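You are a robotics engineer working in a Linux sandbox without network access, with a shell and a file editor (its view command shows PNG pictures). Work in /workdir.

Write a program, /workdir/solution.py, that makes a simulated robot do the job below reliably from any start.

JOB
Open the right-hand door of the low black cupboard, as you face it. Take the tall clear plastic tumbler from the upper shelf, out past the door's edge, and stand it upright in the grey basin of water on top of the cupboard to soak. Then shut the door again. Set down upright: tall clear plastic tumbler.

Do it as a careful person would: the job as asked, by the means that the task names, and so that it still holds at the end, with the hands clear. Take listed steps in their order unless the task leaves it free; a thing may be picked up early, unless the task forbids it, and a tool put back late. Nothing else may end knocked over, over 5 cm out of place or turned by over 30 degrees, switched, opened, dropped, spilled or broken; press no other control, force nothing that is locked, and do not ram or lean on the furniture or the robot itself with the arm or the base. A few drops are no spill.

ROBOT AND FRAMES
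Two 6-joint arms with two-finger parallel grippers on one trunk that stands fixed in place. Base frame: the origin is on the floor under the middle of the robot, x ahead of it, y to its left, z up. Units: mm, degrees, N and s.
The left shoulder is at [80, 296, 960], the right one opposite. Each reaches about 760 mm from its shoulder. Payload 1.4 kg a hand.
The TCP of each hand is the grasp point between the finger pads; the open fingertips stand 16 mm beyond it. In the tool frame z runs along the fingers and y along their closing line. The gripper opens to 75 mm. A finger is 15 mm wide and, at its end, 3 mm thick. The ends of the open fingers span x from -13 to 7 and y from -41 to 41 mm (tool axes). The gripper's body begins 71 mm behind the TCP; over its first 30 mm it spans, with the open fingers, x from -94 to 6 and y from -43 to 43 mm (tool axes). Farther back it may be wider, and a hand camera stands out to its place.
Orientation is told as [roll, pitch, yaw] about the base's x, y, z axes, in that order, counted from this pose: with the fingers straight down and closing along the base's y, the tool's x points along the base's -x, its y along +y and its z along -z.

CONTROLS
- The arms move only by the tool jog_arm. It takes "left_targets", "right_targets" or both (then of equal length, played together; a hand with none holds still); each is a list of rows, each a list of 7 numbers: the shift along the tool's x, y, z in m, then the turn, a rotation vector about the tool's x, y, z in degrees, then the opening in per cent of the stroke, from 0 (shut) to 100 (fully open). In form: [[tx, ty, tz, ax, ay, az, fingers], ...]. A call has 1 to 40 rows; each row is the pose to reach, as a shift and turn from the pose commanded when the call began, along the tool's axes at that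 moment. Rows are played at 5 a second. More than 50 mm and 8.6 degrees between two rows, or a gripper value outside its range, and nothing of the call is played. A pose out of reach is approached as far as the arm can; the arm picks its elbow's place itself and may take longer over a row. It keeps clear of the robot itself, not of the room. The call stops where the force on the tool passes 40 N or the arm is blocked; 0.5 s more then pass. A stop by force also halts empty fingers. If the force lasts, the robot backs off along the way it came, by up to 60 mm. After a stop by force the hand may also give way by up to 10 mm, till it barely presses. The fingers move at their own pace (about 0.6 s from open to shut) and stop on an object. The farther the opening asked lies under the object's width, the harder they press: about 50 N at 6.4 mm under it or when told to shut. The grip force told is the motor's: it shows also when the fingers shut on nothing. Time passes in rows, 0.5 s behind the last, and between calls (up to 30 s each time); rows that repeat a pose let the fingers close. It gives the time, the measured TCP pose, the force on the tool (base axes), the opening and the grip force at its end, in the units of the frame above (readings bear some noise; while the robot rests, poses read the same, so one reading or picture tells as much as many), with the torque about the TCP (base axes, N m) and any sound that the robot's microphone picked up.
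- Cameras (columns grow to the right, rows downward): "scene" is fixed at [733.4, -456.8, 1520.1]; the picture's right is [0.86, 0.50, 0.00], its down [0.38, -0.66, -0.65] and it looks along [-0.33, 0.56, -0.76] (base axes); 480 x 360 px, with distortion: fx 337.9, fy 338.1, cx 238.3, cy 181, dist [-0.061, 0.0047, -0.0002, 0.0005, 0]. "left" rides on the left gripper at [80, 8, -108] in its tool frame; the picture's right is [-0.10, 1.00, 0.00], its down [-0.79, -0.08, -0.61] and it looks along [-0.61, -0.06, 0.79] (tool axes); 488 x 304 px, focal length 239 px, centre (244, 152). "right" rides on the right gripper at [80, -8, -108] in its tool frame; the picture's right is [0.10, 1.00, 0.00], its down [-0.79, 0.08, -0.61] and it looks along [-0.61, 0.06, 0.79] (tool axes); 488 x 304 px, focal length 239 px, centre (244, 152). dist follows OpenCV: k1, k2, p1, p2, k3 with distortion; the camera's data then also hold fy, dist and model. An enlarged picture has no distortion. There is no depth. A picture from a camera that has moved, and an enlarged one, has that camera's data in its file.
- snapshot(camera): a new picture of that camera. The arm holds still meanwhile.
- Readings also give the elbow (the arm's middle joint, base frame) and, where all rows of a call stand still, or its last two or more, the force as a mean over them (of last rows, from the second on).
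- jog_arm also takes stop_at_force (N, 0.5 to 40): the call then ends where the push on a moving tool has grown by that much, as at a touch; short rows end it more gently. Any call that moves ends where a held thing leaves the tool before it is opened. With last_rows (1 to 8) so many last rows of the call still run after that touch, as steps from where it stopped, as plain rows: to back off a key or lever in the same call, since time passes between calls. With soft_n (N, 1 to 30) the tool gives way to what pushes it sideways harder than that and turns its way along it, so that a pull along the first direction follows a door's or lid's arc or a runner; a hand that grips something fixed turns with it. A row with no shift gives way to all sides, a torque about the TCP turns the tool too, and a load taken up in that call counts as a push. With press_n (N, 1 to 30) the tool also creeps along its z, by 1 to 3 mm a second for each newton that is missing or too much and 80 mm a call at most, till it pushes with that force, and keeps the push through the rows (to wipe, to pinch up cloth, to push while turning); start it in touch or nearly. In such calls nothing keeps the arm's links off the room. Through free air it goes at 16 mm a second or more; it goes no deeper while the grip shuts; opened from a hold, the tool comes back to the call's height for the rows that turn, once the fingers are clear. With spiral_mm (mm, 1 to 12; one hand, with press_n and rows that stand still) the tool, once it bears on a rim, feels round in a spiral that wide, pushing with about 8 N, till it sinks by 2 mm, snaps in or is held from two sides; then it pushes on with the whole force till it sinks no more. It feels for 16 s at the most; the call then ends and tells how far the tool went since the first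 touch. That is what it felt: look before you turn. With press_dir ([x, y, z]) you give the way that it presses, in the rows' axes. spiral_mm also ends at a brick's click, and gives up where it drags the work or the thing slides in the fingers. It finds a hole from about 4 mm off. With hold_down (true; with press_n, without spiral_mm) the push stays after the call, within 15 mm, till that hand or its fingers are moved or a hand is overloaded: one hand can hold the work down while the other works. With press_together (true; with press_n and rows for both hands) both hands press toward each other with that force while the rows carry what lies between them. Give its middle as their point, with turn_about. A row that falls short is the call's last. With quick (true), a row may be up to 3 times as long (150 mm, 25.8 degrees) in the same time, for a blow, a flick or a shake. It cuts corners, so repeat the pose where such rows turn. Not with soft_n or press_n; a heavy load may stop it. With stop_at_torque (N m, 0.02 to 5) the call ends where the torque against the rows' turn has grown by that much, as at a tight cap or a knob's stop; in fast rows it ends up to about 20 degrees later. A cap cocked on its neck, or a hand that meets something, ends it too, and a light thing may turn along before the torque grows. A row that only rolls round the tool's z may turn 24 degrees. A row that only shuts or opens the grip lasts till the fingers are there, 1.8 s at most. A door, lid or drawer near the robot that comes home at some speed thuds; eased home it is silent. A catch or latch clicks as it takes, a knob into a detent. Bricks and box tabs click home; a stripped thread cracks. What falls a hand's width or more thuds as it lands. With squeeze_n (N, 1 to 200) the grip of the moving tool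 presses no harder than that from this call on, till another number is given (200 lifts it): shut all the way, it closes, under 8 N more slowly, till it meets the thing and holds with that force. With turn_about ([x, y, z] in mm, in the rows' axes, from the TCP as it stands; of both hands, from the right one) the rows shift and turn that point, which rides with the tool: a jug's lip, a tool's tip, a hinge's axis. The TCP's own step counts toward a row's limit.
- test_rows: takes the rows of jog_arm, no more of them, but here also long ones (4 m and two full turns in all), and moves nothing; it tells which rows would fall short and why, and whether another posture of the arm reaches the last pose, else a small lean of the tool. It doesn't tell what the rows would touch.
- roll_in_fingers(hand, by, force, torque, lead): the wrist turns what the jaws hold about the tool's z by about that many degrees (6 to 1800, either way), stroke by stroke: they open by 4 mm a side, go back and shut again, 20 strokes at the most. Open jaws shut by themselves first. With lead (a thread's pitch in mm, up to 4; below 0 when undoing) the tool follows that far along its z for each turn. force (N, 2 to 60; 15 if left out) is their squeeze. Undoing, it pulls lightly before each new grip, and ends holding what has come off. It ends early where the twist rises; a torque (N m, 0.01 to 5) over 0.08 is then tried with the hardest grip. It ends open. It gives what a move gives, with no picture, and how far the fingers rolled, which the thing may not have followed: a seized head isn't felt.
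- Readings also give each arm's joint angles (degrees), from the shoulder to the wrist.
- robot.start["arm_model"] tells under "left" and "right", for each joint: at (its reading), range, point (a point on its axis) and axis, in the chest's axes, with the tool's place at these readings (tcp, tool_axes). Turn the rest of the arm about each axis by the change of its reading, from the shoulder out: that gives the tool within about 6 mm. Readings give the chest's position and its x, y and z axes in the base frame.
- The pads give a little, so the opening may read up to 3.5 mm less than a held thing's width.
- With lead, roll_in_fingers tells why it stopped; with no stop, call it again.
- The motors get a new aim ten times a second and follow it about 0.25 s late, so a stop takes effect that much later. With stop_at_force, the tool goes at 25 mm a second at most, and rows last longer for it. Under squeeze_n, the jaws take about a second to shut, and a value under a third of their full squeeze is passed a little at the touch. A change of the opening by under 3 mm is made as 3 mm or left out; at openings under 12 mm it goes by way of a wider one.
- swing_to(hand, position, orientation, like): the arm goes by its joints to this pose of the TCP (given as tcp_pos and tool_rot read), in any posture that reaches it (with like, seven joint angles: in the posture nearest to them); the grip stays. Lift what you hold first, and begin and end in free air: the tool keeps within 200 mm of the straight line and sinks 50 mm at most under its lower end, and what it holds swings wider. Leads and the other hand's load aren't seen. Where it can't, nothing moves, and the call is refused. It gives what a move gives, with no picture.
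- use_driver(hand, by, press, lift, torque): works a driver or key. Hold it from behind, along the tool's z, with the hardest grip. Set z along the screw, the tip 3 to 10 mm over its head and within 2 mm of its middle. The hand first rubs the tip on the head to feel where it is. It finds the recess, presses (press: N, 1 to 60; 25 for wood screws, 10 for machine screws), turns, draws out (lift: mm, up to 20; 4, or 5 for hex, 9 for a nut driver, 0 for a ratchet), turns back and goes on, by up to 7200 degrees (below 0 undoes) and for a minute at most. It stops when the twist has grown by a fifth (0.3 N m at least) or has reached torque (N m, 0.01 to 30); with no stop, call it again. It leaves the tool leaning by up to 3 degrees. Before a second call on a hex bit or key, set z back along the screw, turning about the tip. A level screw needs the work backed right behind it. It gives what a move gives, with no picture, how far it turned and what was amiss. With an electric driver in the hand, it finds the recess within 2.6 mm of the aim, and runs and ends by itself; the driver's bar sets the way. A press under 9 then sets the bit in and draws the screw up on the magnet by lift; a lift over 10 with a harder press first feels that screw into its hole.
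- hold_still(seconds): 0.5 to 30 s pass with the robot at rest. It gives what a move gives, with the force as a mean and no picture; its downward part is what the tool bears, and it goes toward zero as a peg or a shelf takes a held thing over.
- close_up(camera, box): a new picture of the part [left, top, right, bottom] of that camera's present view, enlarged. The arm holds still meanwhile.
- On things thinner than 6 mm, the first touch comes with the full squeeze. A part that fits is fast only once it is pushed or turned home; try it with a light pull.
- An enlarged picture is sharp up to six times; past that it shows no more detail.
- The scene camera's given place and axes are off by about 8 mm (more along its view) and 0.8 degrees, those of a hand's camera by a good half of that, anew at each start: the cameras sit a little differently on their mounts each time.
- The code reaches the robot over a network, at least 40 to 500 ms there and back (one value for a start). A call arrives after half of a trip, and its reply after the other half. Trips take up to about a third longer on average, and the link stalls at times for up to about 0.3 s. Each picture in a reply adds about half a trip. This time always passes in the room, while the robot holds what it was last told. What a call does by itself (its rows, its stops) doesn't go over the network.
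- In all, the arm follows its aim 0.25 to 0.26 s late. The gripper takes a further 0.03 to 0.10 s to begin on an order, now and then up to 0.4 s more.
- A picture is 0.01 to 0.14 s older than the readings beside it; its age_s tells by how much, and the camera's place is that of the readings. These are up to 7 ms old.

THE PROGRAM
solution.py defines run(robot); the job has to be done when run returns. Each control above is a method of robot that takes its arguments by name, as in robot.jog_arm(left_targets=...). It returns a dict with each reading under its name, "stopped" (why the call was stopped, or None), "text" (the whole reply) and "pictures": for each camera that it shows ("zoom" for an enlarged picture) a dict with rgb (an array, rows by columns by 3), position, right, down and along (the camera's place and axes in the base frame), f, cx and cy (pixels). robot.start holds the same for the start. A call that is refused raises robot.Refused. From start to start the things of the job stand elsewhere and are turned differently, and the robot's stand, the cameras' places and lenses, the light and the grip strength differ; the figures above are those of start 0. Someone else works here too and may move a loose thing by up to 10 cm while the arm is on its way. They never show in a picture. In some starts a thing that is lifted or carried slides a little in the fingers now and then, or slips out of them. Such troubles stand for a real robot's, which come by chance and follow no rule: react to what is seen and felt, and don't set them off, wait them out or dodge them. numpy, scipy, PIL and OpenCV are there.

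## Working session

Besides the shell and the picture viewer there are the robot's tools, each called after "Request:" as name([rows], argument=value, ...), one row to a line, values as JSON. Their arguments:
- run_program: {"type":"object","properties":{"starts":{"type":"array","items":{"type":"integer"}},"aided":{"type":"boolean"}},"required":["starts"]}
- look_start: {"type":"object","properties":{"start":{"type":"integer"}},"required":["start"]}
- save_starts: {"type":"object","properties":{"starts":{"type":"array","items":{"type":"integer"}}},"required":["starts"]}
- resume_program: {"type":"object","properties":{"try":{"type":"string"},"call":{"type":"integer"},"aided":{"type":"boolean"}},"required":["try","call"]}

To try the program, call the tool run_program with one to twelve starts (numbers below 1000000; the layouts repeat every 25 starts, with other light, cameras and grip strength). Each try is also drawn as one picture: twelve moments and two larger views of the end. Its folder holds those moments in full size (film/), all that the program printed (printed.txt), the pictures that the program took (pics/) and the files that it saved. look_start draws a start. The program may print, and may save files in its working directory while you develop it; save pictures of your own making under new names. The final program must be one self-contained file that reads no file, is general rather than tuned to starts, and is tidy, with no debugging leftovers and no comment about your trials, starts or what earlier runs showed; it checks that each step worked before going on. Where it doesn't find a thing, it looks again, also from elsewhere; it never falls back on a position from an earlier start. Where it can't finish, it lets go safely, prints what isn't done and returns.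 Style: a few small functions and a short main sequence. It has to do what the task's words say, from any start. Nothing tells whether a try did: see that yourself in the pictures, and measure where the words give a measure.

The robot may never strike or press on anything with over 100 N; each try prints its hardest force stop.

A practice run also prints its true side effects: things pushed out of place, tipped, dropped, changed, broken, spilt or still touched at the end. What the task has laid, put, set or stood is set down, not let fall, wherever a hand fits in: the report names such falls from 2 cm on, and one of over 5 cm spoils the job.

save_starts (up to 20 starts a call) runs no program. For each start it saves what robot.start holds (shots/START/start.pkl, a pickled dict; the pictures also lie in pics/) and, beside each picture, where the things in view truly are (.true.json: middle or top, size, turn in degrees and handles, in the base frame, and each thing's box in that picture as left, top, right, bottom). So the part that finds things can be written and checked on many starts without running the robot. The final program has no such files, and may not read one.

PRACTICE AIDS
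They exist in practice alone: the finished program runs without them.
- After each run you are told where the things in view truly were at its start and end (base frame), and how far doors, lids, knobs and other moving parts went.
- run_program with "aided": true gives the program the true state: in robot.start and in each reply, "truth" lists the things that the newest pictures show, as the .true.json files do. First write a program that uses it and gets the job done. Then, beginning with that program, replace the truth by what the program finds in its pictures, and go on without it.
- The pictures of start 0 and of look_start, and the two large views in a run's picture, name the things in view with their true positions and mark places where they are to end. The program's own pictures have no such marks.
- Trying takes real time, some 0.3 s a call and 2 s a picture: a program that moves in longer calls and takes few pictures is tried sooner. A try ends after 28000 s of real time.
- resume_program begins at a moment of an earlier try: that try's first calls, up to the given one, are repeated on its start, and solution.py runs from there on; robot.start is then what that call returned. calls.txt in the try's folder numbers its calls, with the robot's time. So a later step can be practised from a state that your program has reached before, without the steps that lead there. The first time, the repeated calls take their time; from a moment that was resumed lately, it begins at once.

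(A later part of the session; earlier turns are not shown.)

```bash
cd /workdir && cat dev/mk.sh && wc -l dev/main.py && cat dev/main.py
```

```text
cd /workdir/dev; cat main.py wrap.py > ../solution.py; python -m pyflakes main.py 2>/dev/null; python -c "import sys;sys.path.insert(0,'/workdir');import solution"
653 dev/main.py
"""Open the cupboard's right door, stand the tumbler from its upper shelf in the basin on top, shut the door.

The right hand works the door and holds it meanwhile; the left hand carries the tumbler. Each thing is found
by fitting its outline to a picture of the hand's camera. Units are mm and degrees.
"""
import itertools
from collections import namedtuple
from contextlib import contextmanager, suppress

import cv2
import numpy as np
from scipy.spatial.transform import Rotation as Rot

UP = np.array([0, 0, 1.])
FINGERS_DOWN = np.diag([-1., 1, -1])
RNG = np.random.default_rng(0)

# The cupboard in its own axes: x inwards and y to the left, from the floor under the right door's hinge.
HANDLE = np.array([-38, 352, 680.])
SHELF_Z, TOP_Z = 449, 800
PANELS = np.array([[[0, 399, 80], [18, 800, 800]],       # left door
                   [[-45, 438, 585], [0, 452, 757]],     # its handle
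                   [[18, 0, 780], [420, 800, 800]],      # top
                   [[75, 370, 800], [270, 575, 1000]],   # carton on the top
                   [[25, 0, 431], [420, 800, 449]],      # shelf
                   [[-400, -18, 0], [420, 18, 800]]])    # right side and open door
GRIP_Z, LIFT = 90, 28                                    # over the tumbler's foot; off the shelf
BASIN_FLOOR, BASIN_RIM = 4, 57
PARKED = np.array([330, 250, 1120.])                     # the left hand, clear of the door and the right arm

Grip = namedtuple("Grip", "heading pitch sidestep depth")   # the TCP lies that far to the right of and past the tumbler's axis


class Trouble(Exception):
    """A step could not be done."""


@contextmanager
def attempt(task):
    try:
        yield
    except Trouble as why:
        print(f"Not done: {task} ({why})")


# ---------------------------------------------------------------- geometry

def unit(heading):
    return np.array([np.cos(np.radians(heading)), np.sin(np.radians(heading)), 0])


def bearing(vector):
    return np.degrees(np.arctan2(vector[1], vector[0]))


def turn(x=0, y=0, z=0):
    return Rot.from_rotvec([x, y, z], degrees=True).as_matrix()


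def aim(heading, pitch):
    """The tool's axes with the fingers along the heading, pitched down, and closing level."""
    return turn(z=heading) @ turn(y=pitch - 90) @ FINGERS_DOWN


class Cupboard:
    """Where the cupboard stands: the shut right door's handle, and the heading into its front."""

    def __init__(self, handle, yaw):
        self.handle, self.yaw = np.r_[handle[:2], HANDLE[2]], yaw

    def at(self, point, door_angle=0):
        hinge = self.handle - turn(z=self.yaw) @ HANDLE
        return hinge + turn(z=self.yaw + door_angle) @ point

    def local(self, points):
        return (points - self.handle) @ turn(z=self.yaw) + HANDLE

    def door_angle(self, handle):
        return bearing(turn(z=-bearing(HANDLE)) @ self.local(handle))

    def clearance(self, points, radii):
        points = self.local(points)
        outside = np.maximum(PANELS[:, :1] - points, points - PANELS[:, 1:])
        return (np.linalg.norm(outside.clip(0), axis=2) + outside.max(2).clip(None, 0) - radii).min()


# ---------------------------------------------------------------- seeing

EDGE, BRIGHT, DARK, TINT = range(4)      # a step that is bright on its left; a bright line; a dark line; a step in blueness
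BINS = 16


def stroke(kind, corners, count):
    """Points along a polyline, as rows of place, direction and kind."""
    corners = np.array(corners, float)
    length = np.r_[0, np.cumsum(np.linalg.norm(np.diff(corners, axis=0), axis=1))]
    marks = (np.arange(count) + .5) / count * length[-1]
    here, ahead = (np.stack([np.interp(m, length, c) for c in corners.T], 1) for m in (marks, marks + .01))
    return np.c_[here, ahead - here, np.full(count, kind)]


def ring(kind, radius, z, count, arc=(0, 360)):
    return stroke(kind, [radius * unit(a) + z * UP for a in np.linspace(*arc, 200)], count)


def both_sides(kind, corners, count):
    """A stroke and its mirror image in y."""
    return np.vstack([stroke(kind, corners, count), stroke(kind, np.multiply(corners, [1, -1, 1])[::-1], count)])


BAR = np.vstack([both_sides(EDGE, [(0, 5, 757), (0, 5, 589)], 14),
                 stroke(EDGE, [(0, 3, 589), (0, -3, 589)], 4), stroke(EDGE, [(0, -3, 757), (0, 3, 757)], 4),
                 stroke(DARK, [(14, 0, 606), (34, 0, 606)], 3), stroke(DARK, [(14, 0, 733), (34, 0, 733)], 3)])
DOORS = np.vstack([BAR, BAR + [0, 94, 0, 0, 0, 0, 0], stroke(DARK, [(38, 46, 500), (38, 46, 790)], 14),
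                   stroke(EDGE, [(38, 400, 796), (38, -340, 796)], 24)])
TUMBLER = np.vstack([ring(BRIGHT, 27, 137.5, 32), ring(BRIGHT, 24.5, 5.5, 16), ring(BRIGHT, 22, 1, 10, (100, 260)),
                     both_sides(BRIGHT, [(-3, 26.5, 138), (-3, 25, 6)], 14),
                     both_sides(EDGE, [(-3, 28.8, 138), (-3, 26.6, 6)], 10)])
FAR_TUMBLER = np.vstack([TUMBLER, both_sides(TINT, [(-3, 27, 132), (-3, 25, 6)], 14), ring(TINT, 24, 3, 12, (100, 260))])
BASIN = np.vstack([ring(EDGE, 84, 56, 48), ring(BRIGHT, 79, 54, 32), ring(EDGE, 62, 0, 10, (110, 250)),
                   both_sides(EDGE, [(-15, 82.5, 50), (-10, 65.5, 5)], 6)])
FINGERTIPS = np.vstack([both_sides(EDGE, [(7, 40, 12), (7, 43.5, -8), (7, 51.5, -30)], 16),
                        both_sides(EDGE, [(-38, 37.5, -30), (-22, 37.5, -8), (-6, 37.5, 15)], 16),
                        both_sides(EDGE, [(6, 37.5, 16), (6, 40, 16)], 3)])


def line_maps(rgb):
    """How strongly each kind of line shows in each direction at each pixel, from 0 to 1."""
    grey = cv2.GaussianBlur(np.log(rgb @ np.float32([.15, .25, .6]) + 15), (0, 0), .8)
    blue = cv2.GaussianBlur(np.log(rgb + np.float32(15)) @ np.float32([-1, -1, 2]), (0, 0), 1.5)

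    def at(image, offset):
        return cv2.warpAffine(image, np.c_[np.eye(2), -offset], grey.shape[::-1], borderMode=cv2.BORDER_REPLICATE)

    maps = np.zeros((4, BINS) + grey.shape, np.float32)
    for k in range(BINS):
        along, across = unit(360 * k / BINS)[:2], unit(360 * k / BINS - 90)[:2]
        sides = at(grey, 3.5 * across), at(grey, -3.5 * across)
        kinds = (at(grey, across) - at(grey, -across), grey - np.maximum(*sides), np.minimum(*sides) - grey,
                 at(blue, 3 * across) - at(blue, -3 * across))
        maps[:, k] = [np.minimum(at(m, 2 * along), at(m, -2 * along)).clip(0) for m in kinds]
    return maps / (maps + .04)


def widen(maps, pixels):
    box = np.ones((2 * pixels + 1,) * 2)
    return np.array([[cv2.blur(cv2.dilate(m, box), (pixels + 1,) * 2) for m in kind] for kind in maps])


def project(view, model, poses, facing):
    """Column, row and direction in the picture of each of the model's points, for each pose.

    A pose is x, y, z and yaw of the thing, then the tool's true tilt about x and y against its reading.
    A round thing is modelled as seen from -x, and is turned to face the camera.
    """
    yaw = bearing((poses[:, :3] - view["eye"]).T) if facing else poses[:, 3]
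    to_camera = view["axes"] @ Rot.from_rotvec(-poses[:, 4:] @ np.eye(3)[:2], degrees=True).as_matrix()
    axes = (to_camera @ Rot.from_rotvec(np.outer(yaw, UP), degrees=True).as_matrix()).astype(np.float32)
    origin = to_camera @ (poses[:, :3] - view["tcp"])[..., None] + (view["axes"] @ (view["tcp"] - view["eye"]))[:, None]
    x, y, z = (axes @ np.float32(model[:, :3].T) + np.float32(origin)).swapaxes(0, 1)
    dx, dy, dz = (axes @ np.float32(model[:, 3:6].T)).swapaxes(0, 1)
    z = z.clip(1)
    return view["cx"] + view["f"] * x / z, view["cy"] + view["f"] * y / z, np.arctan2(dy * z - y * dz, dx * z - x * dz)


def evidence(view, maps, model, poses, facing):
    """What the picture shows at each of the model's points; NaN outside the picture."""
    column, row, direction = project(view, model, poses, facing)
    column, row, k = (np.rint(v).astype(int) for v in (column, row, direction * BINS / (2 * np.pi)))
    inside = (column >= 0) & (column < maps.shape[3]) & (row >= 0) & (row < maps.shape[2])
    return np.where(inside, maps[model[:, 6].astype(int), k % BINS, row * inside, column * inside], np.nan)


def fit(view, model, guess, spread, facing=True):
    """The best pose within the spread (along the guess's own axes), and how well it fits, from 0 to 1.

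    Groups of trial poses start at different depths and evolve apart, on ever sharper maps.
    """
    scale = np.diag(np.array(spread, float))
    scale[:3, :3] = scale[:3, :3] @ turn(z=guess[3]).T

    def score(offsets):
        shown = evidence(view, maps, model, guess + offsets.reshape(-1, 6) @ scale, facing)
        mean = np.nan_to_num(shown, nan=.2).mean(1).reshape(offsets.shape[:2])
        return mean - .02 * (offsets ** 2).sum(2) - (np.abs(offsets).max(2) > 1.1)

    sharp, group = line_maps(view["rgb"]), np.arange(8)[:, None]
    crowd = RNG.uniform(-1, 1, (8, 4000, 6))
    crowd[..., 0] = (crowd[..., 0] + 2 * group + 1) / 8 - 1
    for pixels, size, rounds in ((5, 300, 5), (2, 150, 10), (1, 80, 10), (0, 50, 70)):
        maps = widen(sharp, pixels)
        crowd = np.hstack([crowd[:, :size], crowd + RNG.normal(0, .04, crowd.shape)])
        crowd = crowd[group, np.argsort(-score(crowd))[:, :size]]
        scores = score(crowd)
        for _ in range(rounds):
            good = crowd[group, np.argsort(-scores)[:, RNG.integers(size // 5, size=size)]]
            one, other = crowd[group, RNG.integers(size, size=(2, 8, size))]
            trial = crowd + (good - crowd) * RNG.random((8, size, 1)) + (one - other) * RNG.uniform(0, .8, (8, size, 1))
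            new = score(trial)
            crowd[new > scores], scores = trial[new > scores], np.maximum(new, scores)
    pose = guess + crowd.reshape(-1, 6)[scores.argmax()] @ scale
    shown = evidence(view, sharp, model, pose[None], facing)
    return pose, np.nansum(shown) / max(np.isfinite(shown).sum(), len(model) / 2)


def camera_axes(picture):
    return np.array([picture["right"], picture["down"], picture["along"]])


def turned(view, rot):
    """The same picture, as if all had been turned about the TCP."""
    return {**view, "eye": view["tcp"] + rot @ (view["eye"] - view["tcp"]), "axes": view["axes"] @ rot.T}


# ---------------------------------------------------------------- moving

class Hand:
    """One arm: its readings (pos, rot, width), the pose last commanded (goal) and its camera."""

    def __init__(self, robot, side):
        self.robot, self.side = robot, side
        self.shoulder = np.add(robot.start["chest position"], [*robot.start["arm_model"][side]["point"][0][:2], 0])
        self.opening, self.mount_error, self.heard = 100, np.zeros(3), ""
        self.read(robot.start)
        self.goal = self.pos, self.rot
        picture = robot.start["pictures"][side]
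        self.mount, self.mount_axes = (picture["position"] - self.pos) @ self.rot, camera_axes(picture) @ self.rot

    def read(self, reply):
        self.pos = np.array(reply[f"{self.side}_tcp_pos"], float)
        self.rot = Rot.from_euler("xyz", reply[f"{self.side}_tool_rot"], degrees=True).as_matrix() @ FINGERS_DOWN
        self.width = reply[f"{self.side}_gripper_width"]
        self.heard += str(reply.get("heard", ""))

    def command(self, goal, control, **arguments):
        lag = self.lag()
        try:
            reply = control(**arguments)
        except self.robot.Refused as why:
            raise Trouble(f"a move of the {self.side} hand was refused: {why}")
        self.read(reply)
        self.goal = (self.pos + lag, self.rot) if "out of reach" in reply["text"] else goal
        if reply["stopped"]:
            self.goal = self.pos, self.rot
            raise Trouble(f"the {self.side} hand was stopped: {reply['stopped']}")

    def swing(self, pos, rot):
        angles = Rot.from_matrix(rot @ FINGERS_DOWN).as_euler("xyz", degrees=True)
        self.command((np.float64(pos), rot), self.robot.swing_to, hand=self.side, position=np.float64(pos).tolist(),
                     orientation=angles.tolist())

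    def move(self, *poses, step=30, **options):
        """Go through the poses in straight lines."""
        way = []
        for (start, before), (end, after) in zip((self.goal,) + poses, poses):
            twist = Rot.from_matrix(before.T @ after).as_rotvec(degrees=True)
            count = int(max(np.linalg.norm(end - start) / step, np.linalg.norm(twist) / 5)) + 1
            way += [(start + (end - start) * f, before @ turn(*twist * f)) for f in np.arange(1, count + 1) / count]
        for first in range(0, len(way), 40):
            (origin, axes), part = self.goal, way[first:first + 40]
            rows = [[*(pos - origin) @ axes / 1000, *Rot.from_matrix(axes.T @ rot).as_rotvec(degrees=True), self.opening]
                    for pos, rot in part]
            self.command(part[-1], self.robot.jog_arm, **{f"{self.side}_targets": np.array(rows).tolist()}, **options)

    def lag(self):
        """How far the soft joints now stay behind their command."""
        return (self.goal[0] - self.pos).clip(-20, 20)

    def reach(self, pos, rot, **options):
        self.move((pos + self.lag(), rot), **options)

    def shift(self, vector, **options):
        self.move((self.goal[0] + vector, self.goal[1]), **options)

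    def grip(self, opening, **options):
        self.opening = opening
        self.move(self.goal, **options)

    def look(self):
        """A new picture. The arm may have settled since its last reading, so its pose is renewed from the camera's."""
        picture = self.robot.snapshot(camera=self.side)["pictures"][self.side]
        axes = camera_axes(picture)
        self.rot = Rot.from_matrix(axes.T @ self.mount_axes).as_matrix()
        self.pos = picture["position"] - self.rot @ self.mount
        return {**picture, "tcp": self.pos, "eye": picture["position"] + self.rot @ self.mount_error, "axes": axes}

    def calibrate(self):
        """Learn how the camera sits on its mount from where it sees the open fingertips."""
        pose, quality = fit(turned(self.look(), self.rot.T), FINGERTIPS, [*self.pos, 0, 0, 0], [12, 12, 12, 1, 1, 1], False)
        if quality > .5:
            self.mount_error = self.mount_error + self.pos - pose[:3]

    def posture(self, pos, rot):
        """The degrees left to the nearest joint limit at this pose, and points along the forearm and the wrist's motor."""
        wrist = pos + rot @ [-44, 0, -166]
        out, side = (unit(bearing(wrist - self.shoulder) + a) for a in (0, 90))

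        def ray(tilt):
            return np.sin(tilt) * out + np.cos(tilt) * UP

        root = self.shoulder + 20 * out
        link = np.arctan2(rot[:, 2] @ out, rot[2, 2]) % (2 * np.pi)
        fore = wrist - 74 * ray(link)
        span = np.linalg.norm(fore - root)
        bend = np.arccos(np.clip((span ** 2 - 264 ** 2 - 252 ** 2) / (2 * 264 * 252), -1, 1))
< truncated lines 309-323 >
...le short of it as keeps the elbow bent."""
        places = [pos - back * unit(bearing(pos - self.shoulder)) for back in range(0, 60, 2)]
        return next((place for place in places if self.posture(place, rot)[0] > 4), pos), rot

    def body(self, pos, rot):
        """Points and radii that stand for the forearm, wrist, camera and open fingers."""
        fingers = [np.linspace([0, 40 * s, 16], [x, 61 * s, -62], 14) for s in (1, -1) for x in (7, -25, -60, -90)]
        points = np.vstack([self.posture(pos, rot)[1], pos + np.vstack([[-44, 0, -120], [87, 8, -117], *fingers]) @ rot.T])
        return points, np.pad([57] * 12 + [38] * 4 + [25], (0, len(points) - 17))


# ---------------------------------------------------------------- the door

def find_cupboard(hand):
    for pos, heading in (((330, -70, 920), 65), ((300, -130, 960), 50), ((280, -200, 960), 20), ((280, -200, 960), -20)):
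        hand.swing(pos, aim(heading, 47))
        ahead = pos + 330 * unit(heading)
        pose, quality = fit(hand.look(), DOORS, [*ahead[:2], 0, bearing(ahead), 0, 0], [220, 250, 15, 40, 8, 8], False)
        if quality > .42:
            return Cupboard(pose, pose[3])
    raise Trouble("the cupboard's doors were not seen")


def on_handle(hand, cupboard, angle, back=0, rise=0, dip=0):
    """The hand's pose on the handle, or that far before it. The bar turns in the fingers as the door swings."""
    pos = cupboard.at(HANDLE, angle)
    heading = bearing(pos - hand.shoulder) + np.interp(angle, [0, 30, 60, 90], [4, 36, 56, 72]) + dip / 2
    heading += max(0, cupboard.yaw + angle - 45 - heading) / 2
    return pos - back * unit(heading) + rise * UP, aim(heading, np.interp(angle, [0, 40, 90], [20, 24, 26]) + dip)


def holds_handle(hand):
    return 7 < hand.width < 18


def grip_handle(hand, cupboard):
    """Close in on the shut door's handle, looking on the way, and take it; the cupboard's place is refined."""
    hand.opening = 100
    for back, rise, dip in ((150, 60, 15), (80, 10, 6)):
        hand.reach(*on_handle(hand, cupboard, 0, back, rise, dip))
        if back > 100:
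            hand.calibrate()
        pose, quality = fit(hand.look(), DOORS, [*cupboard.handle[:2], 0, cupboard.yaw, 0, 0], [45, 45, 20, 8, 9, 9], False)
        if quality < .35:
            return False
        cupboard.handle[:2], cupboard.yaw = pose[:2], (cupboard.yaw + pose[3]) / 2
    hand.opening = 60
    for back, opening in ((35, 60), (0, 30), (-7, 0)):
        hand.reach(*on_handle(hand, cupboard, 0, back), step=12)
        hand.grip(opening, squeeze_n=30)
    cupboard.handle[:2] = hand.pos[:2]
    return holds_handle(hand)


def leave_handle(hand):
    hand.grip(45)
    hand.shift(-100 * unit(bearing(hand.rot[:, 2])) + 15 * UP, step=15)


def take_handle(hand):
    for _ in range(3):
        cupboard = find_cupboard(hand)
        with suppress(Trouble):
            if grip_handle(hand, cupboard):
                return cupboard
        leave_handle(hand)
    raise Trouble("the door's handle could not be gripped")


def pull_door(hand, cupboard):
    """Pull the door round in stages; the way that the handle really takes tells where the hinge is."""
    seen_yaw, track = cupboard.yaw, []

    def misfit(yaw):
        hinge = Cupboard(cupboard.handle, yaw).at([0, 0, 0])
        radii = np.linalg.norm((track - hinge)[:, :2], axis=1)
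        return ((radii - np.hypot(*HANDLE[:2])) ** 2).sum() / 3 ** 2 + (yaw - seen_yaw) ** 2 / 2 ** 2

    for angles in (range(1, 7), *np.arange(9, 91, 3).reshape(-1, 4)):
        with suppress(Trouble):
            hand.move(*(on_handle(hand, cupboard, angle) for angle in angles))
        if not holds_handle(hand):
            hand.grip(45)
            hand.shift(30 * unit(bearing(hand.rot[:, 2])), step=10)
            hand.grip(0)
        if not holds_handle(hand) or cupboard.door_angle(hand.pos) < angles[0] - 6:
            raise Trouble("the door could not be pulled open")
        track.append(hand.pos)
        cupboard.yaw = min(seen_yaw + np.arange(-10, 10, .1), key=misfit)


def shut_door(hand, cupboard):
    """Push the door round with the fingers loose about its handle, and ease it home until the catch clicks."""
    hand.grip(24)
    hand.heard = ""
    for _ in range(3):
        with suppress(Trouble):
            hand.move(*(on_handle(hand, cupboard, a, -8) for a in np.arange(cupboard.door_angle(hand.pos), 10, -2)))
    angle = cupboard.door_angle(hand.pos)
    while "click" not in hand.heard:
        angle -= .7
        if angle < -4:
            raise Trouble("the catch was not heard")
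        hand.move(hand.drawn_in(*on_handle(hand, cupboard, angle)), stop_at_force=25)


# ---------------------------------------------------------------- the tumbler

def in_front(hand, cupboard, z, pitch, left=230, heading=0):
    """A pose in the free air before the open door's gap."""
    return hand.pose(cupboard.at([-130, left, z]), cupboard.yaw + heading, pitch)


def find_basin(hand, cupboard):
    """Look over the cupboard's top. The basin is kept to the left in the picture, clear of what the hand holds."""
    for left, heading in ((200, -50), (120, -50), (230, -20), (230, -70)):
        hand.move(hand.pose(cupboard.at([-60, left, 980]), cupboard.yaw + heading, 50))
        pose, quality = fit(hand.look(), BASIN, [*cupboard.at([210, 250, TOP_Z]), cupboard.yaw, 0, 0], [170, 220, 15, 0, 7, 7])
        if quality > .45:
            return pose
    raise Trouble("the basin was not seen")


def find_tumbler(hand, cupboard):
    """Look into the cupboard from one place after another; gives the best sighting."""
    sightings = []
    for left, heading in ((230, 0), (200, 20), (190, -10)):
        hand.move(in_front(hand, cupboard, 610, 42, left, heading))
        if not sightings:
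            hand.calibrate()
        middle = cupboard.at([140, 220, SHELF_Z])
        sightings.append(fit(hand.look(), FAR_TUMBLER, [*middle, cupboard.yaw, 0, 0], [115, 170, 15, 0, 7, 7]))
        if sightings[-1][1] > .45:
            break
    pose, quality = max(sightings, key=lambda sighting: sighting[1])
    if quality < .28:
        raise Trouble("no tumbler was seen standing on the shelf")
    return pose


def short_of(hand, tumbler, grip, back):
    """The hand's pose that far before the tumbler's axis, on the way to this grip."""
    heading, pitch, sidestep, _ = grip
    pos = tumbler[:3] + GRIP_Z * UP + turn(z=heading) @ [-back, -sidestep, 0]
    if back > 100:
        return hand.pose(pos + 15 * UP, heading, pitch + 12)
    return hand.pose(pos, heading, pitch) if back > 50 else (pos, aim(heading, pitch))


def plan_stand(hand, cupboard, floor, pitch):
    """How much room the arm has when it stands the tumbler there at the best heading, and that heading."""
    def margin(heading):
        pos, rot = floor + GRIP_Z * UP + 5 * unit(heading), aim(heading, pitch)
        return min(30, 5 * hand.posture(pos + (BASIN_RIM + 20) * UP, rot)[0], cupboard.clearance(*hand.body(pos, rot)))
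    return max((margin(cupboard.yaw + a) - .02 * abs(a), cupboard.yaw + a) for a in range(-90, 46, 3))


def basin_floor(hand, basin):
    """Where the tumbler is to stand: a little short of the basin's middle."""
    return basin[:3] + BASIN_FLOOR * UP - 10 * unit(bearing(basin[:3] - hand.shoulder))


def plan_grip(hand, cupboard, tumbler, basin):
    """The grip that keeps clearest of the cupboard and of the joints' limits, sits deep and also reaches the basin."""
    spare = {pitch: plan_stand(hand, cupboard, basin_floor(hand, basin), pitch + 2)[0] for pitch in range(12, 33, 4)}

    def merit(grip):
        way = [short_of(hand, tumbler, grip, back) for back in (125, 75, 45, -grip.depth)]
        way.append((way[-1][0] + LIFT * UP, way[-1][1]))
        margins = [min(2 * hand.posture(*pose)[0] + 4, cupboard.clearance(*hand.body(*pose))) for pose in way]
        awkward = .03 * abs(grip.heading - cupboard.yaw) + .1 * abs(grip.pitch - 20) + .4 * grip.sidestep
        return min(20, spare[grip.pitch], *margins) - awkward + .3 * grip.depth

    shallow = itertools.product(cupboard.yaw + np.arange(-60, 52, 3), spare, (0, 5), [-4])
    best = max(map(Grip._make, shallow), key=merit)
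    if merit(best) < -16:
        raise Trouble("the tumbler or the basin is out of reach")
    return max((best._replace(depth=depth) for depth in range(-4, 7, 2)), key=merit)


def close_in(hand, tumbler, grip, way_out):
    """Step the open fingers round the tumbler, looking after each step, while it stays where it was taken to be.

    Gives whether they got there, and the last sighting (None if the tumbler is out of sight).
    """
    for back in (125, 75, 45, 22, -grip.depth):
        pos, rot = short_of(hand, tumbler, grip, back)
        if back > 50:
            level = turn(*-tumbler[4:])
        way_out.insert(0, hand.goal)
        hand.reach(pos, level @ rot, step=30 if back > 50 else 10)
        seen, quality = fit(hand.look(), TUMBLER, tumbler, [80, 100, 15, 0, 5, 5] if back > 50 else [30, 30, 12, 0, 3, 3])
        if quality < .35:
            return False, None
        if np.linalg.norm(seen[:2] - tumbler[:2]) > (30 if back > 100 else 18):
            return False, seen
        tumbler = seen
    return True, tumbler


def holds_tumbler(hand):
    return 45 < hand.width < 62


def lift_out(hand, way_out):
    """Grip, lift and go back the way that the hand came. True if the tumbler came along."""
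    hand.grip(0, squeeze_n=20)
    if holds_tumbler(hand):
        height = hand.pos[2] + LIFT
        for _ in range(2):
            hand.shift((height - hand.pos[2]) * UP, step=10)
        way_out[:] = [(np.r_[pos[:2], max(pos[2], hand.goal[0][2])], rot) for pos, rot in [hand.goal] + way_out]
        hand.move(*way_out[:-1], step=15)
    return holds_tumbler(hand)


def take_tumbler(hand, cupboard, basin):
    """Fetch the tumbler out in front of the cupboard; gives the pitch at which it is held upright, and the way out."""
    tumbler = None
    for _ in range(6):
        if tumbler is None:
            tumbler = find_tumbler(hand, cupboard)
        grip, way_out, arrived = plan_grip(hand, cupboard, tumbler, basin), [], True
        with suppress(Trouble):
            arrived, tumbler = close_in(hand, tumbler, grip, way_out)
            if arrived and lift_out(hand, way_out):
                return grip.pitch, way_out
        if arrived:
            tumbler = None
        hand.grip(100)
        hand.move(*way_out, step=15)
    raise Trouble("the tumbler could not be gripped")


def held_tumbler(hand, heading, pitch):
    """From a picture: the tool's axes that hold the tumbler upright at this heading, and the way from its foot to the TCP."""
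    view = turned(hand.look(), aim(0, pitch) @ hand.rot.T)
    pose, quality = fit(view, TUMBLER, [*hand.pos - [3, 0, GRIP_Z + 22], 0, 0, 0], [15, 3, 35, 0, 3, 22])
    if quality < .25:
        return aim(heading, pitch), GRIP_Z * UP
    return turn(z=heading) @ turn(*pose[4:]) @ aim(0, pitch), turn(z=heading) @ (hand.pos - pose[:3])


def lower_until_it_stands(hand, stand, rot):
    """Lower the hand towards that place until it no longer follows its command. True if that is at the right height."""
    spot, heights = stand + hand.lag(), []
    for z in np.arange(hand.pos[2] - 20, stand[2] - 45, -5):
        hand.move(hand.drawn_in(np.r_[spot[:2], z], rot))
        heights.append(hand.pos[2])
        if len(heights) > 3 and heights[-4] - heights[-1] < 5 and heights[-1] - z > 12:
            hand.shift(10 * UP)
            return abs(heights[-1] - stand[2]) < 25
    return False


def set_down(hand, floor, level, heading, pitch):
    """Lower the tumbler onto the basin's floor, and anew if it has tilted in the fingers meanwhile. True if it got there."""
    rot, stem = held_tumbler(hand, heading, pitch)
    for tries_left in (2, 1, 0):
        if not lower_until_it_stands(hand, floor + stem, level @ rot):
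            return False
        before, (rot, stem) = rot, held_tumbler(hand, heading, pitch)
        if np.degrees(Rot.from_matrix(rot @ before.T).magnitude()) < 4 or not tries_left:
            return True
        hand.move(hand.drawn_in(floor + stem + 55 * UP + hand.lag(), level @ rot), step=10)


def stand_in_basin(hand, cupboard, pitch):
    hand.move(*(in_front(hand, cupboard, z, pitch) for z in (620, 750, 880, 1000)))
    for _ in range(3):
        basin = find_basin(hand, cupboard)
        floor, level = basin_floor(hand, basin), turn(*-basin[4:])
        _, heading = plan_stand(hand, cupboard, floor, pitch + 2)
        rot, stem = held_tumbler(hand, heading, pitch)
        over = floor + stem + (BASIN_RIM + 35) * UP
        before = hand.pose(over + 10 * UP - 150 * unit(cupboard.yaw), heading, pitch)
        hand.move(before)
        hand.move(hand.drawn_in(over + hand.lag(), level @ rot))
        hover = hand.goal
        if set_down(hand, floor, level, heading, pitch):
            hand.grip(100)
            hand.shift(-65 * unit(heading) + 65 * UP, step=12)
            hand.move(before)
            return basin
        hand.move(hover, step=15)
        hand.move(before)
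    raise Trouble("the tumbler could not be set into the basin")


def check_standing(hand, cupboard, basin):
    hand.move(hand.pose(basin[:3] + 235 * UP - 215 * unit(cupboard.yaw - 20), cupboard.yaw - 20, 50))
    view = hand.look()
    basin, _ = fit(view, BASIN, basin, [30, 30, 15, 0, 5, 5])
    _, quality = fit(view, TUMBLER, basin + [0, 0, BASIN_FLOOR, 0, 0, 0], [38, 38, 8, 0, 3, 3])
    if quality < .22:
        raise Trouble("the tumbler was not seen standing in the basin")


def put_back(hand, cupboard, pitch, way_out):
    hand.move(*(in_front(hand, cupboard, z, pitch) for z in (1000, 880, 750, 620)), *way_out[-2::-1], step=15)
    hand.shift(-LIFT * UP, step=5)
    hand.grip(100)
    hand.move(*way_out, *(in_front(hand, cupboard, z, 42) for z in (740, 860, 1000)), step=15)


def soak_tumbler(hand, cupboard):
    basin = find_basin(hand, cupboard)
    hand.move(*(in_front(hand, cupboard, z, 42) for z in (980, 860, 740)))
    pitch, way_out = take_tumbler(hand, cupboard, basin)
    try:
        basin = stand_in_basin(hand, cupboard, pitch)
    except Trouble:
        if holds_tumbler(hand):
            put_back(hand, cupboard, pitch, way_out)
        raise
    check_standing(hand, cupboard, basin)


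def park(hand, cupboard):
    hand.move(*(in_front(hand, cupboard, z, 42) for z in np.arange(1000, hand.pos[2], -120)[::-1]), (PARKED, aim(10, 58)))


def run(robot):
    left, right = Hand(robot, "left"), Hand(robot, "right")
    with attempt("the job"):
        left.swing(PARKED, aim(10, 58))
        cupboard = take_handle(right)
        with attempt("standing the tumbler in the basin"):
            pull_door(right, cupboard)
            soak_tumbler(left, cupboard)
        with attempt("shutting the door"):
            park(left, cupboard)
            shut_door(right, cupboard)
        leave_handle(right)
```

```bash
cd /workdir && sh dev/mk.sh && sed -n 305,326p dev/main.py && tail -n 45 solution.py
```

```text
        bend = np.arccos(np.clip((span ** 2 - 264 ** 2 - 252 ** 2) / (2 * 264 * 252), -1, 1))
        upper = np.arctan2((fore - root) @ out, (fore - root)[2]) - np.arctan2(252 * np.sin(bend), 264 + 252 * np.cos(bend))
        joints = np.degrees([upper, bend + .24, link - upper - bend - .24, np.arcsin(rot[:, 2] @ side),
                             np.arctan2(-rot[:, 0] @ side, rot[:, 1] @ side)])
        room = min(*[118, 175, 88, 88, 118] - np.abs(joints), (516 - span) / 2)
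        return room, np.vstack([np.linspace(fore - 245 * ray(upper + bend + .24), fore, 12),
                                np.linspace(wrist, wrist + 80 * ray(link - np.pi / 2), 3)])

    def pose(self, pos, heading, pitch):
        """The pose at this place and pitch that is nearest to the heading and leaves the joints some room."""
        def merit(h):
            return min(self.posture(pos, aim(h, pitch))[0], 8) - .02 * abs(h - heading)
        return pos, aim(max(heading + np.arange(-90, 46, 3), key=merit), pitch)

    def drawn_in(self, pos, rot):
        """This pose, or one as little short of it as keeps the elbow bent."""
        places = [pos - back * unit(bearing(pos - self.shoulder)) for back in range(0, 60, 2)]
        return next((place for place in places if self.posture(place, rot)[0] > 4), pos), rot

    def body(self, pos, rot):
        """Points and radii that stand for the forearm, wrist, camera and open fingers."""
        fingers = [np.linspace([0, 40 * s, 16], [x, 61 * s, -62], 14) for s in (1, -1) for x in (7, -25, -60, -90)]

# ======== development logging
import pickle, sys, traceback
_LOG=[];_run=run;_fit=fit
def _note(*a): print(*a,file=open('notes.txt','a'))
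def _who():
    f=sys._getframe(2);n=[]
    while f and f.f_code.co_name!='run':
        if f.f_code.co_name not in('move','reach','shift','grip','look','swing','swing_door','call','command','_c'): n.append(f.f_code.co_name)
        f=f.f_back
    return n[0] if n else 'run'
_HANDS={};_init=Hand.__init__;_read=Hand.read
def _i(self,robot,side): _HANDS[side]=self;self.goal=None;_init(self,robot,side)
_cmd=Hand.command
def _c(self,goal,control,**a):
    self._g=goal;_cmd(self,goal,control,**a)
Hand.command=_c
def _r(self,o):
    h=self.side;p=np.array(o[h+'_tcp_pos']);R=Rot.from_euler('xyz',o[h+'_tool_rot'],degrees=True).as_matrix()@FINGERS_DOWN
    if self.goal is not None:
        _note('%3d %-14s t%.0f'%(_N[0],_who()[:14],o['time']),h[0],p.round(0),'hd %.0f pt %.0f'%(bearing(R[:,2]),-np.degrees(np.arcsin(R[2,2]))),'err',(p-self._g[0]).round(0),'%.0f'%np.degrees(Rot.from_matrix(R@self._g[1].T).magnitude()),'F',np.round(o[h+'_ft_force']),'w',o[h+'_gripper_width'],
          'STOP '+str(o['stopped']) if o['stopped'] else '',[l for l in o['text'].split('\n') if 'heard' in l or 'out of reach' in l or 'leant' in l] or '')
    _read(self,o)
Hand.__init__=_i;Hand.read=_r;_N=[0]
def fit(view,model,guess,spread,facing=True):
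    pose,q=_fit(view,model,guess,spread,facing)
    name=[k for k in('DOORS','BAR','TUMBLER','FAR_TUMBLER','BASIN','FAR_RIM','FINGERTIPS','MOUTH','LYING') if globals().get(k) is model]
    _note('    fit',_who(),name,'q %.2f'%q,pose.round(1),'-guess',(pose-guess).round(0)[:3])
    _LOG.append(('fit',dict(who=_who(),name=name[0] if name else '',view=view,model=model,guess=np.array(guess,float),spread=spread,facing=facing,pose=pose,q=q,n=_N[0],truth=_T[0])))
    return pose,q
_T=[None];_plan=plan_grip
def plan_grip(hand,cupboard,tumbler,basin):
    r=_plan(hand,cupboard,tumbler,basin);_note('    plan',np.round(r,1),'local',cupboard.local(tumbler[:3]).round(),'hinge',cupboard.at([0,0,0]).round(),'yaw %.1f'%cupboard.yaw);return r
class _Proxy:
    def __init__(s,r): s.r=r;s.start=r.start;s.Refused=r.Refused
    def __getattr__(s,k):
        def call(**kw):
            _N[0]+=1;o=getattr(s.r,k)(**kw)
            if 'truth' in o and o.get('pictures'): _T[0]=o['truth']
            _LOG.append((k,{a:b for a,b in o.items() if a!='pictures'}));return o
        return call
def run(robot):
    np.set_printoptions(suppress=True,linewidth=250)
    try: _run(_Proxy(robot))
    finally: pickle.dump(_LOG,open('log.pkl','wb'))
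```

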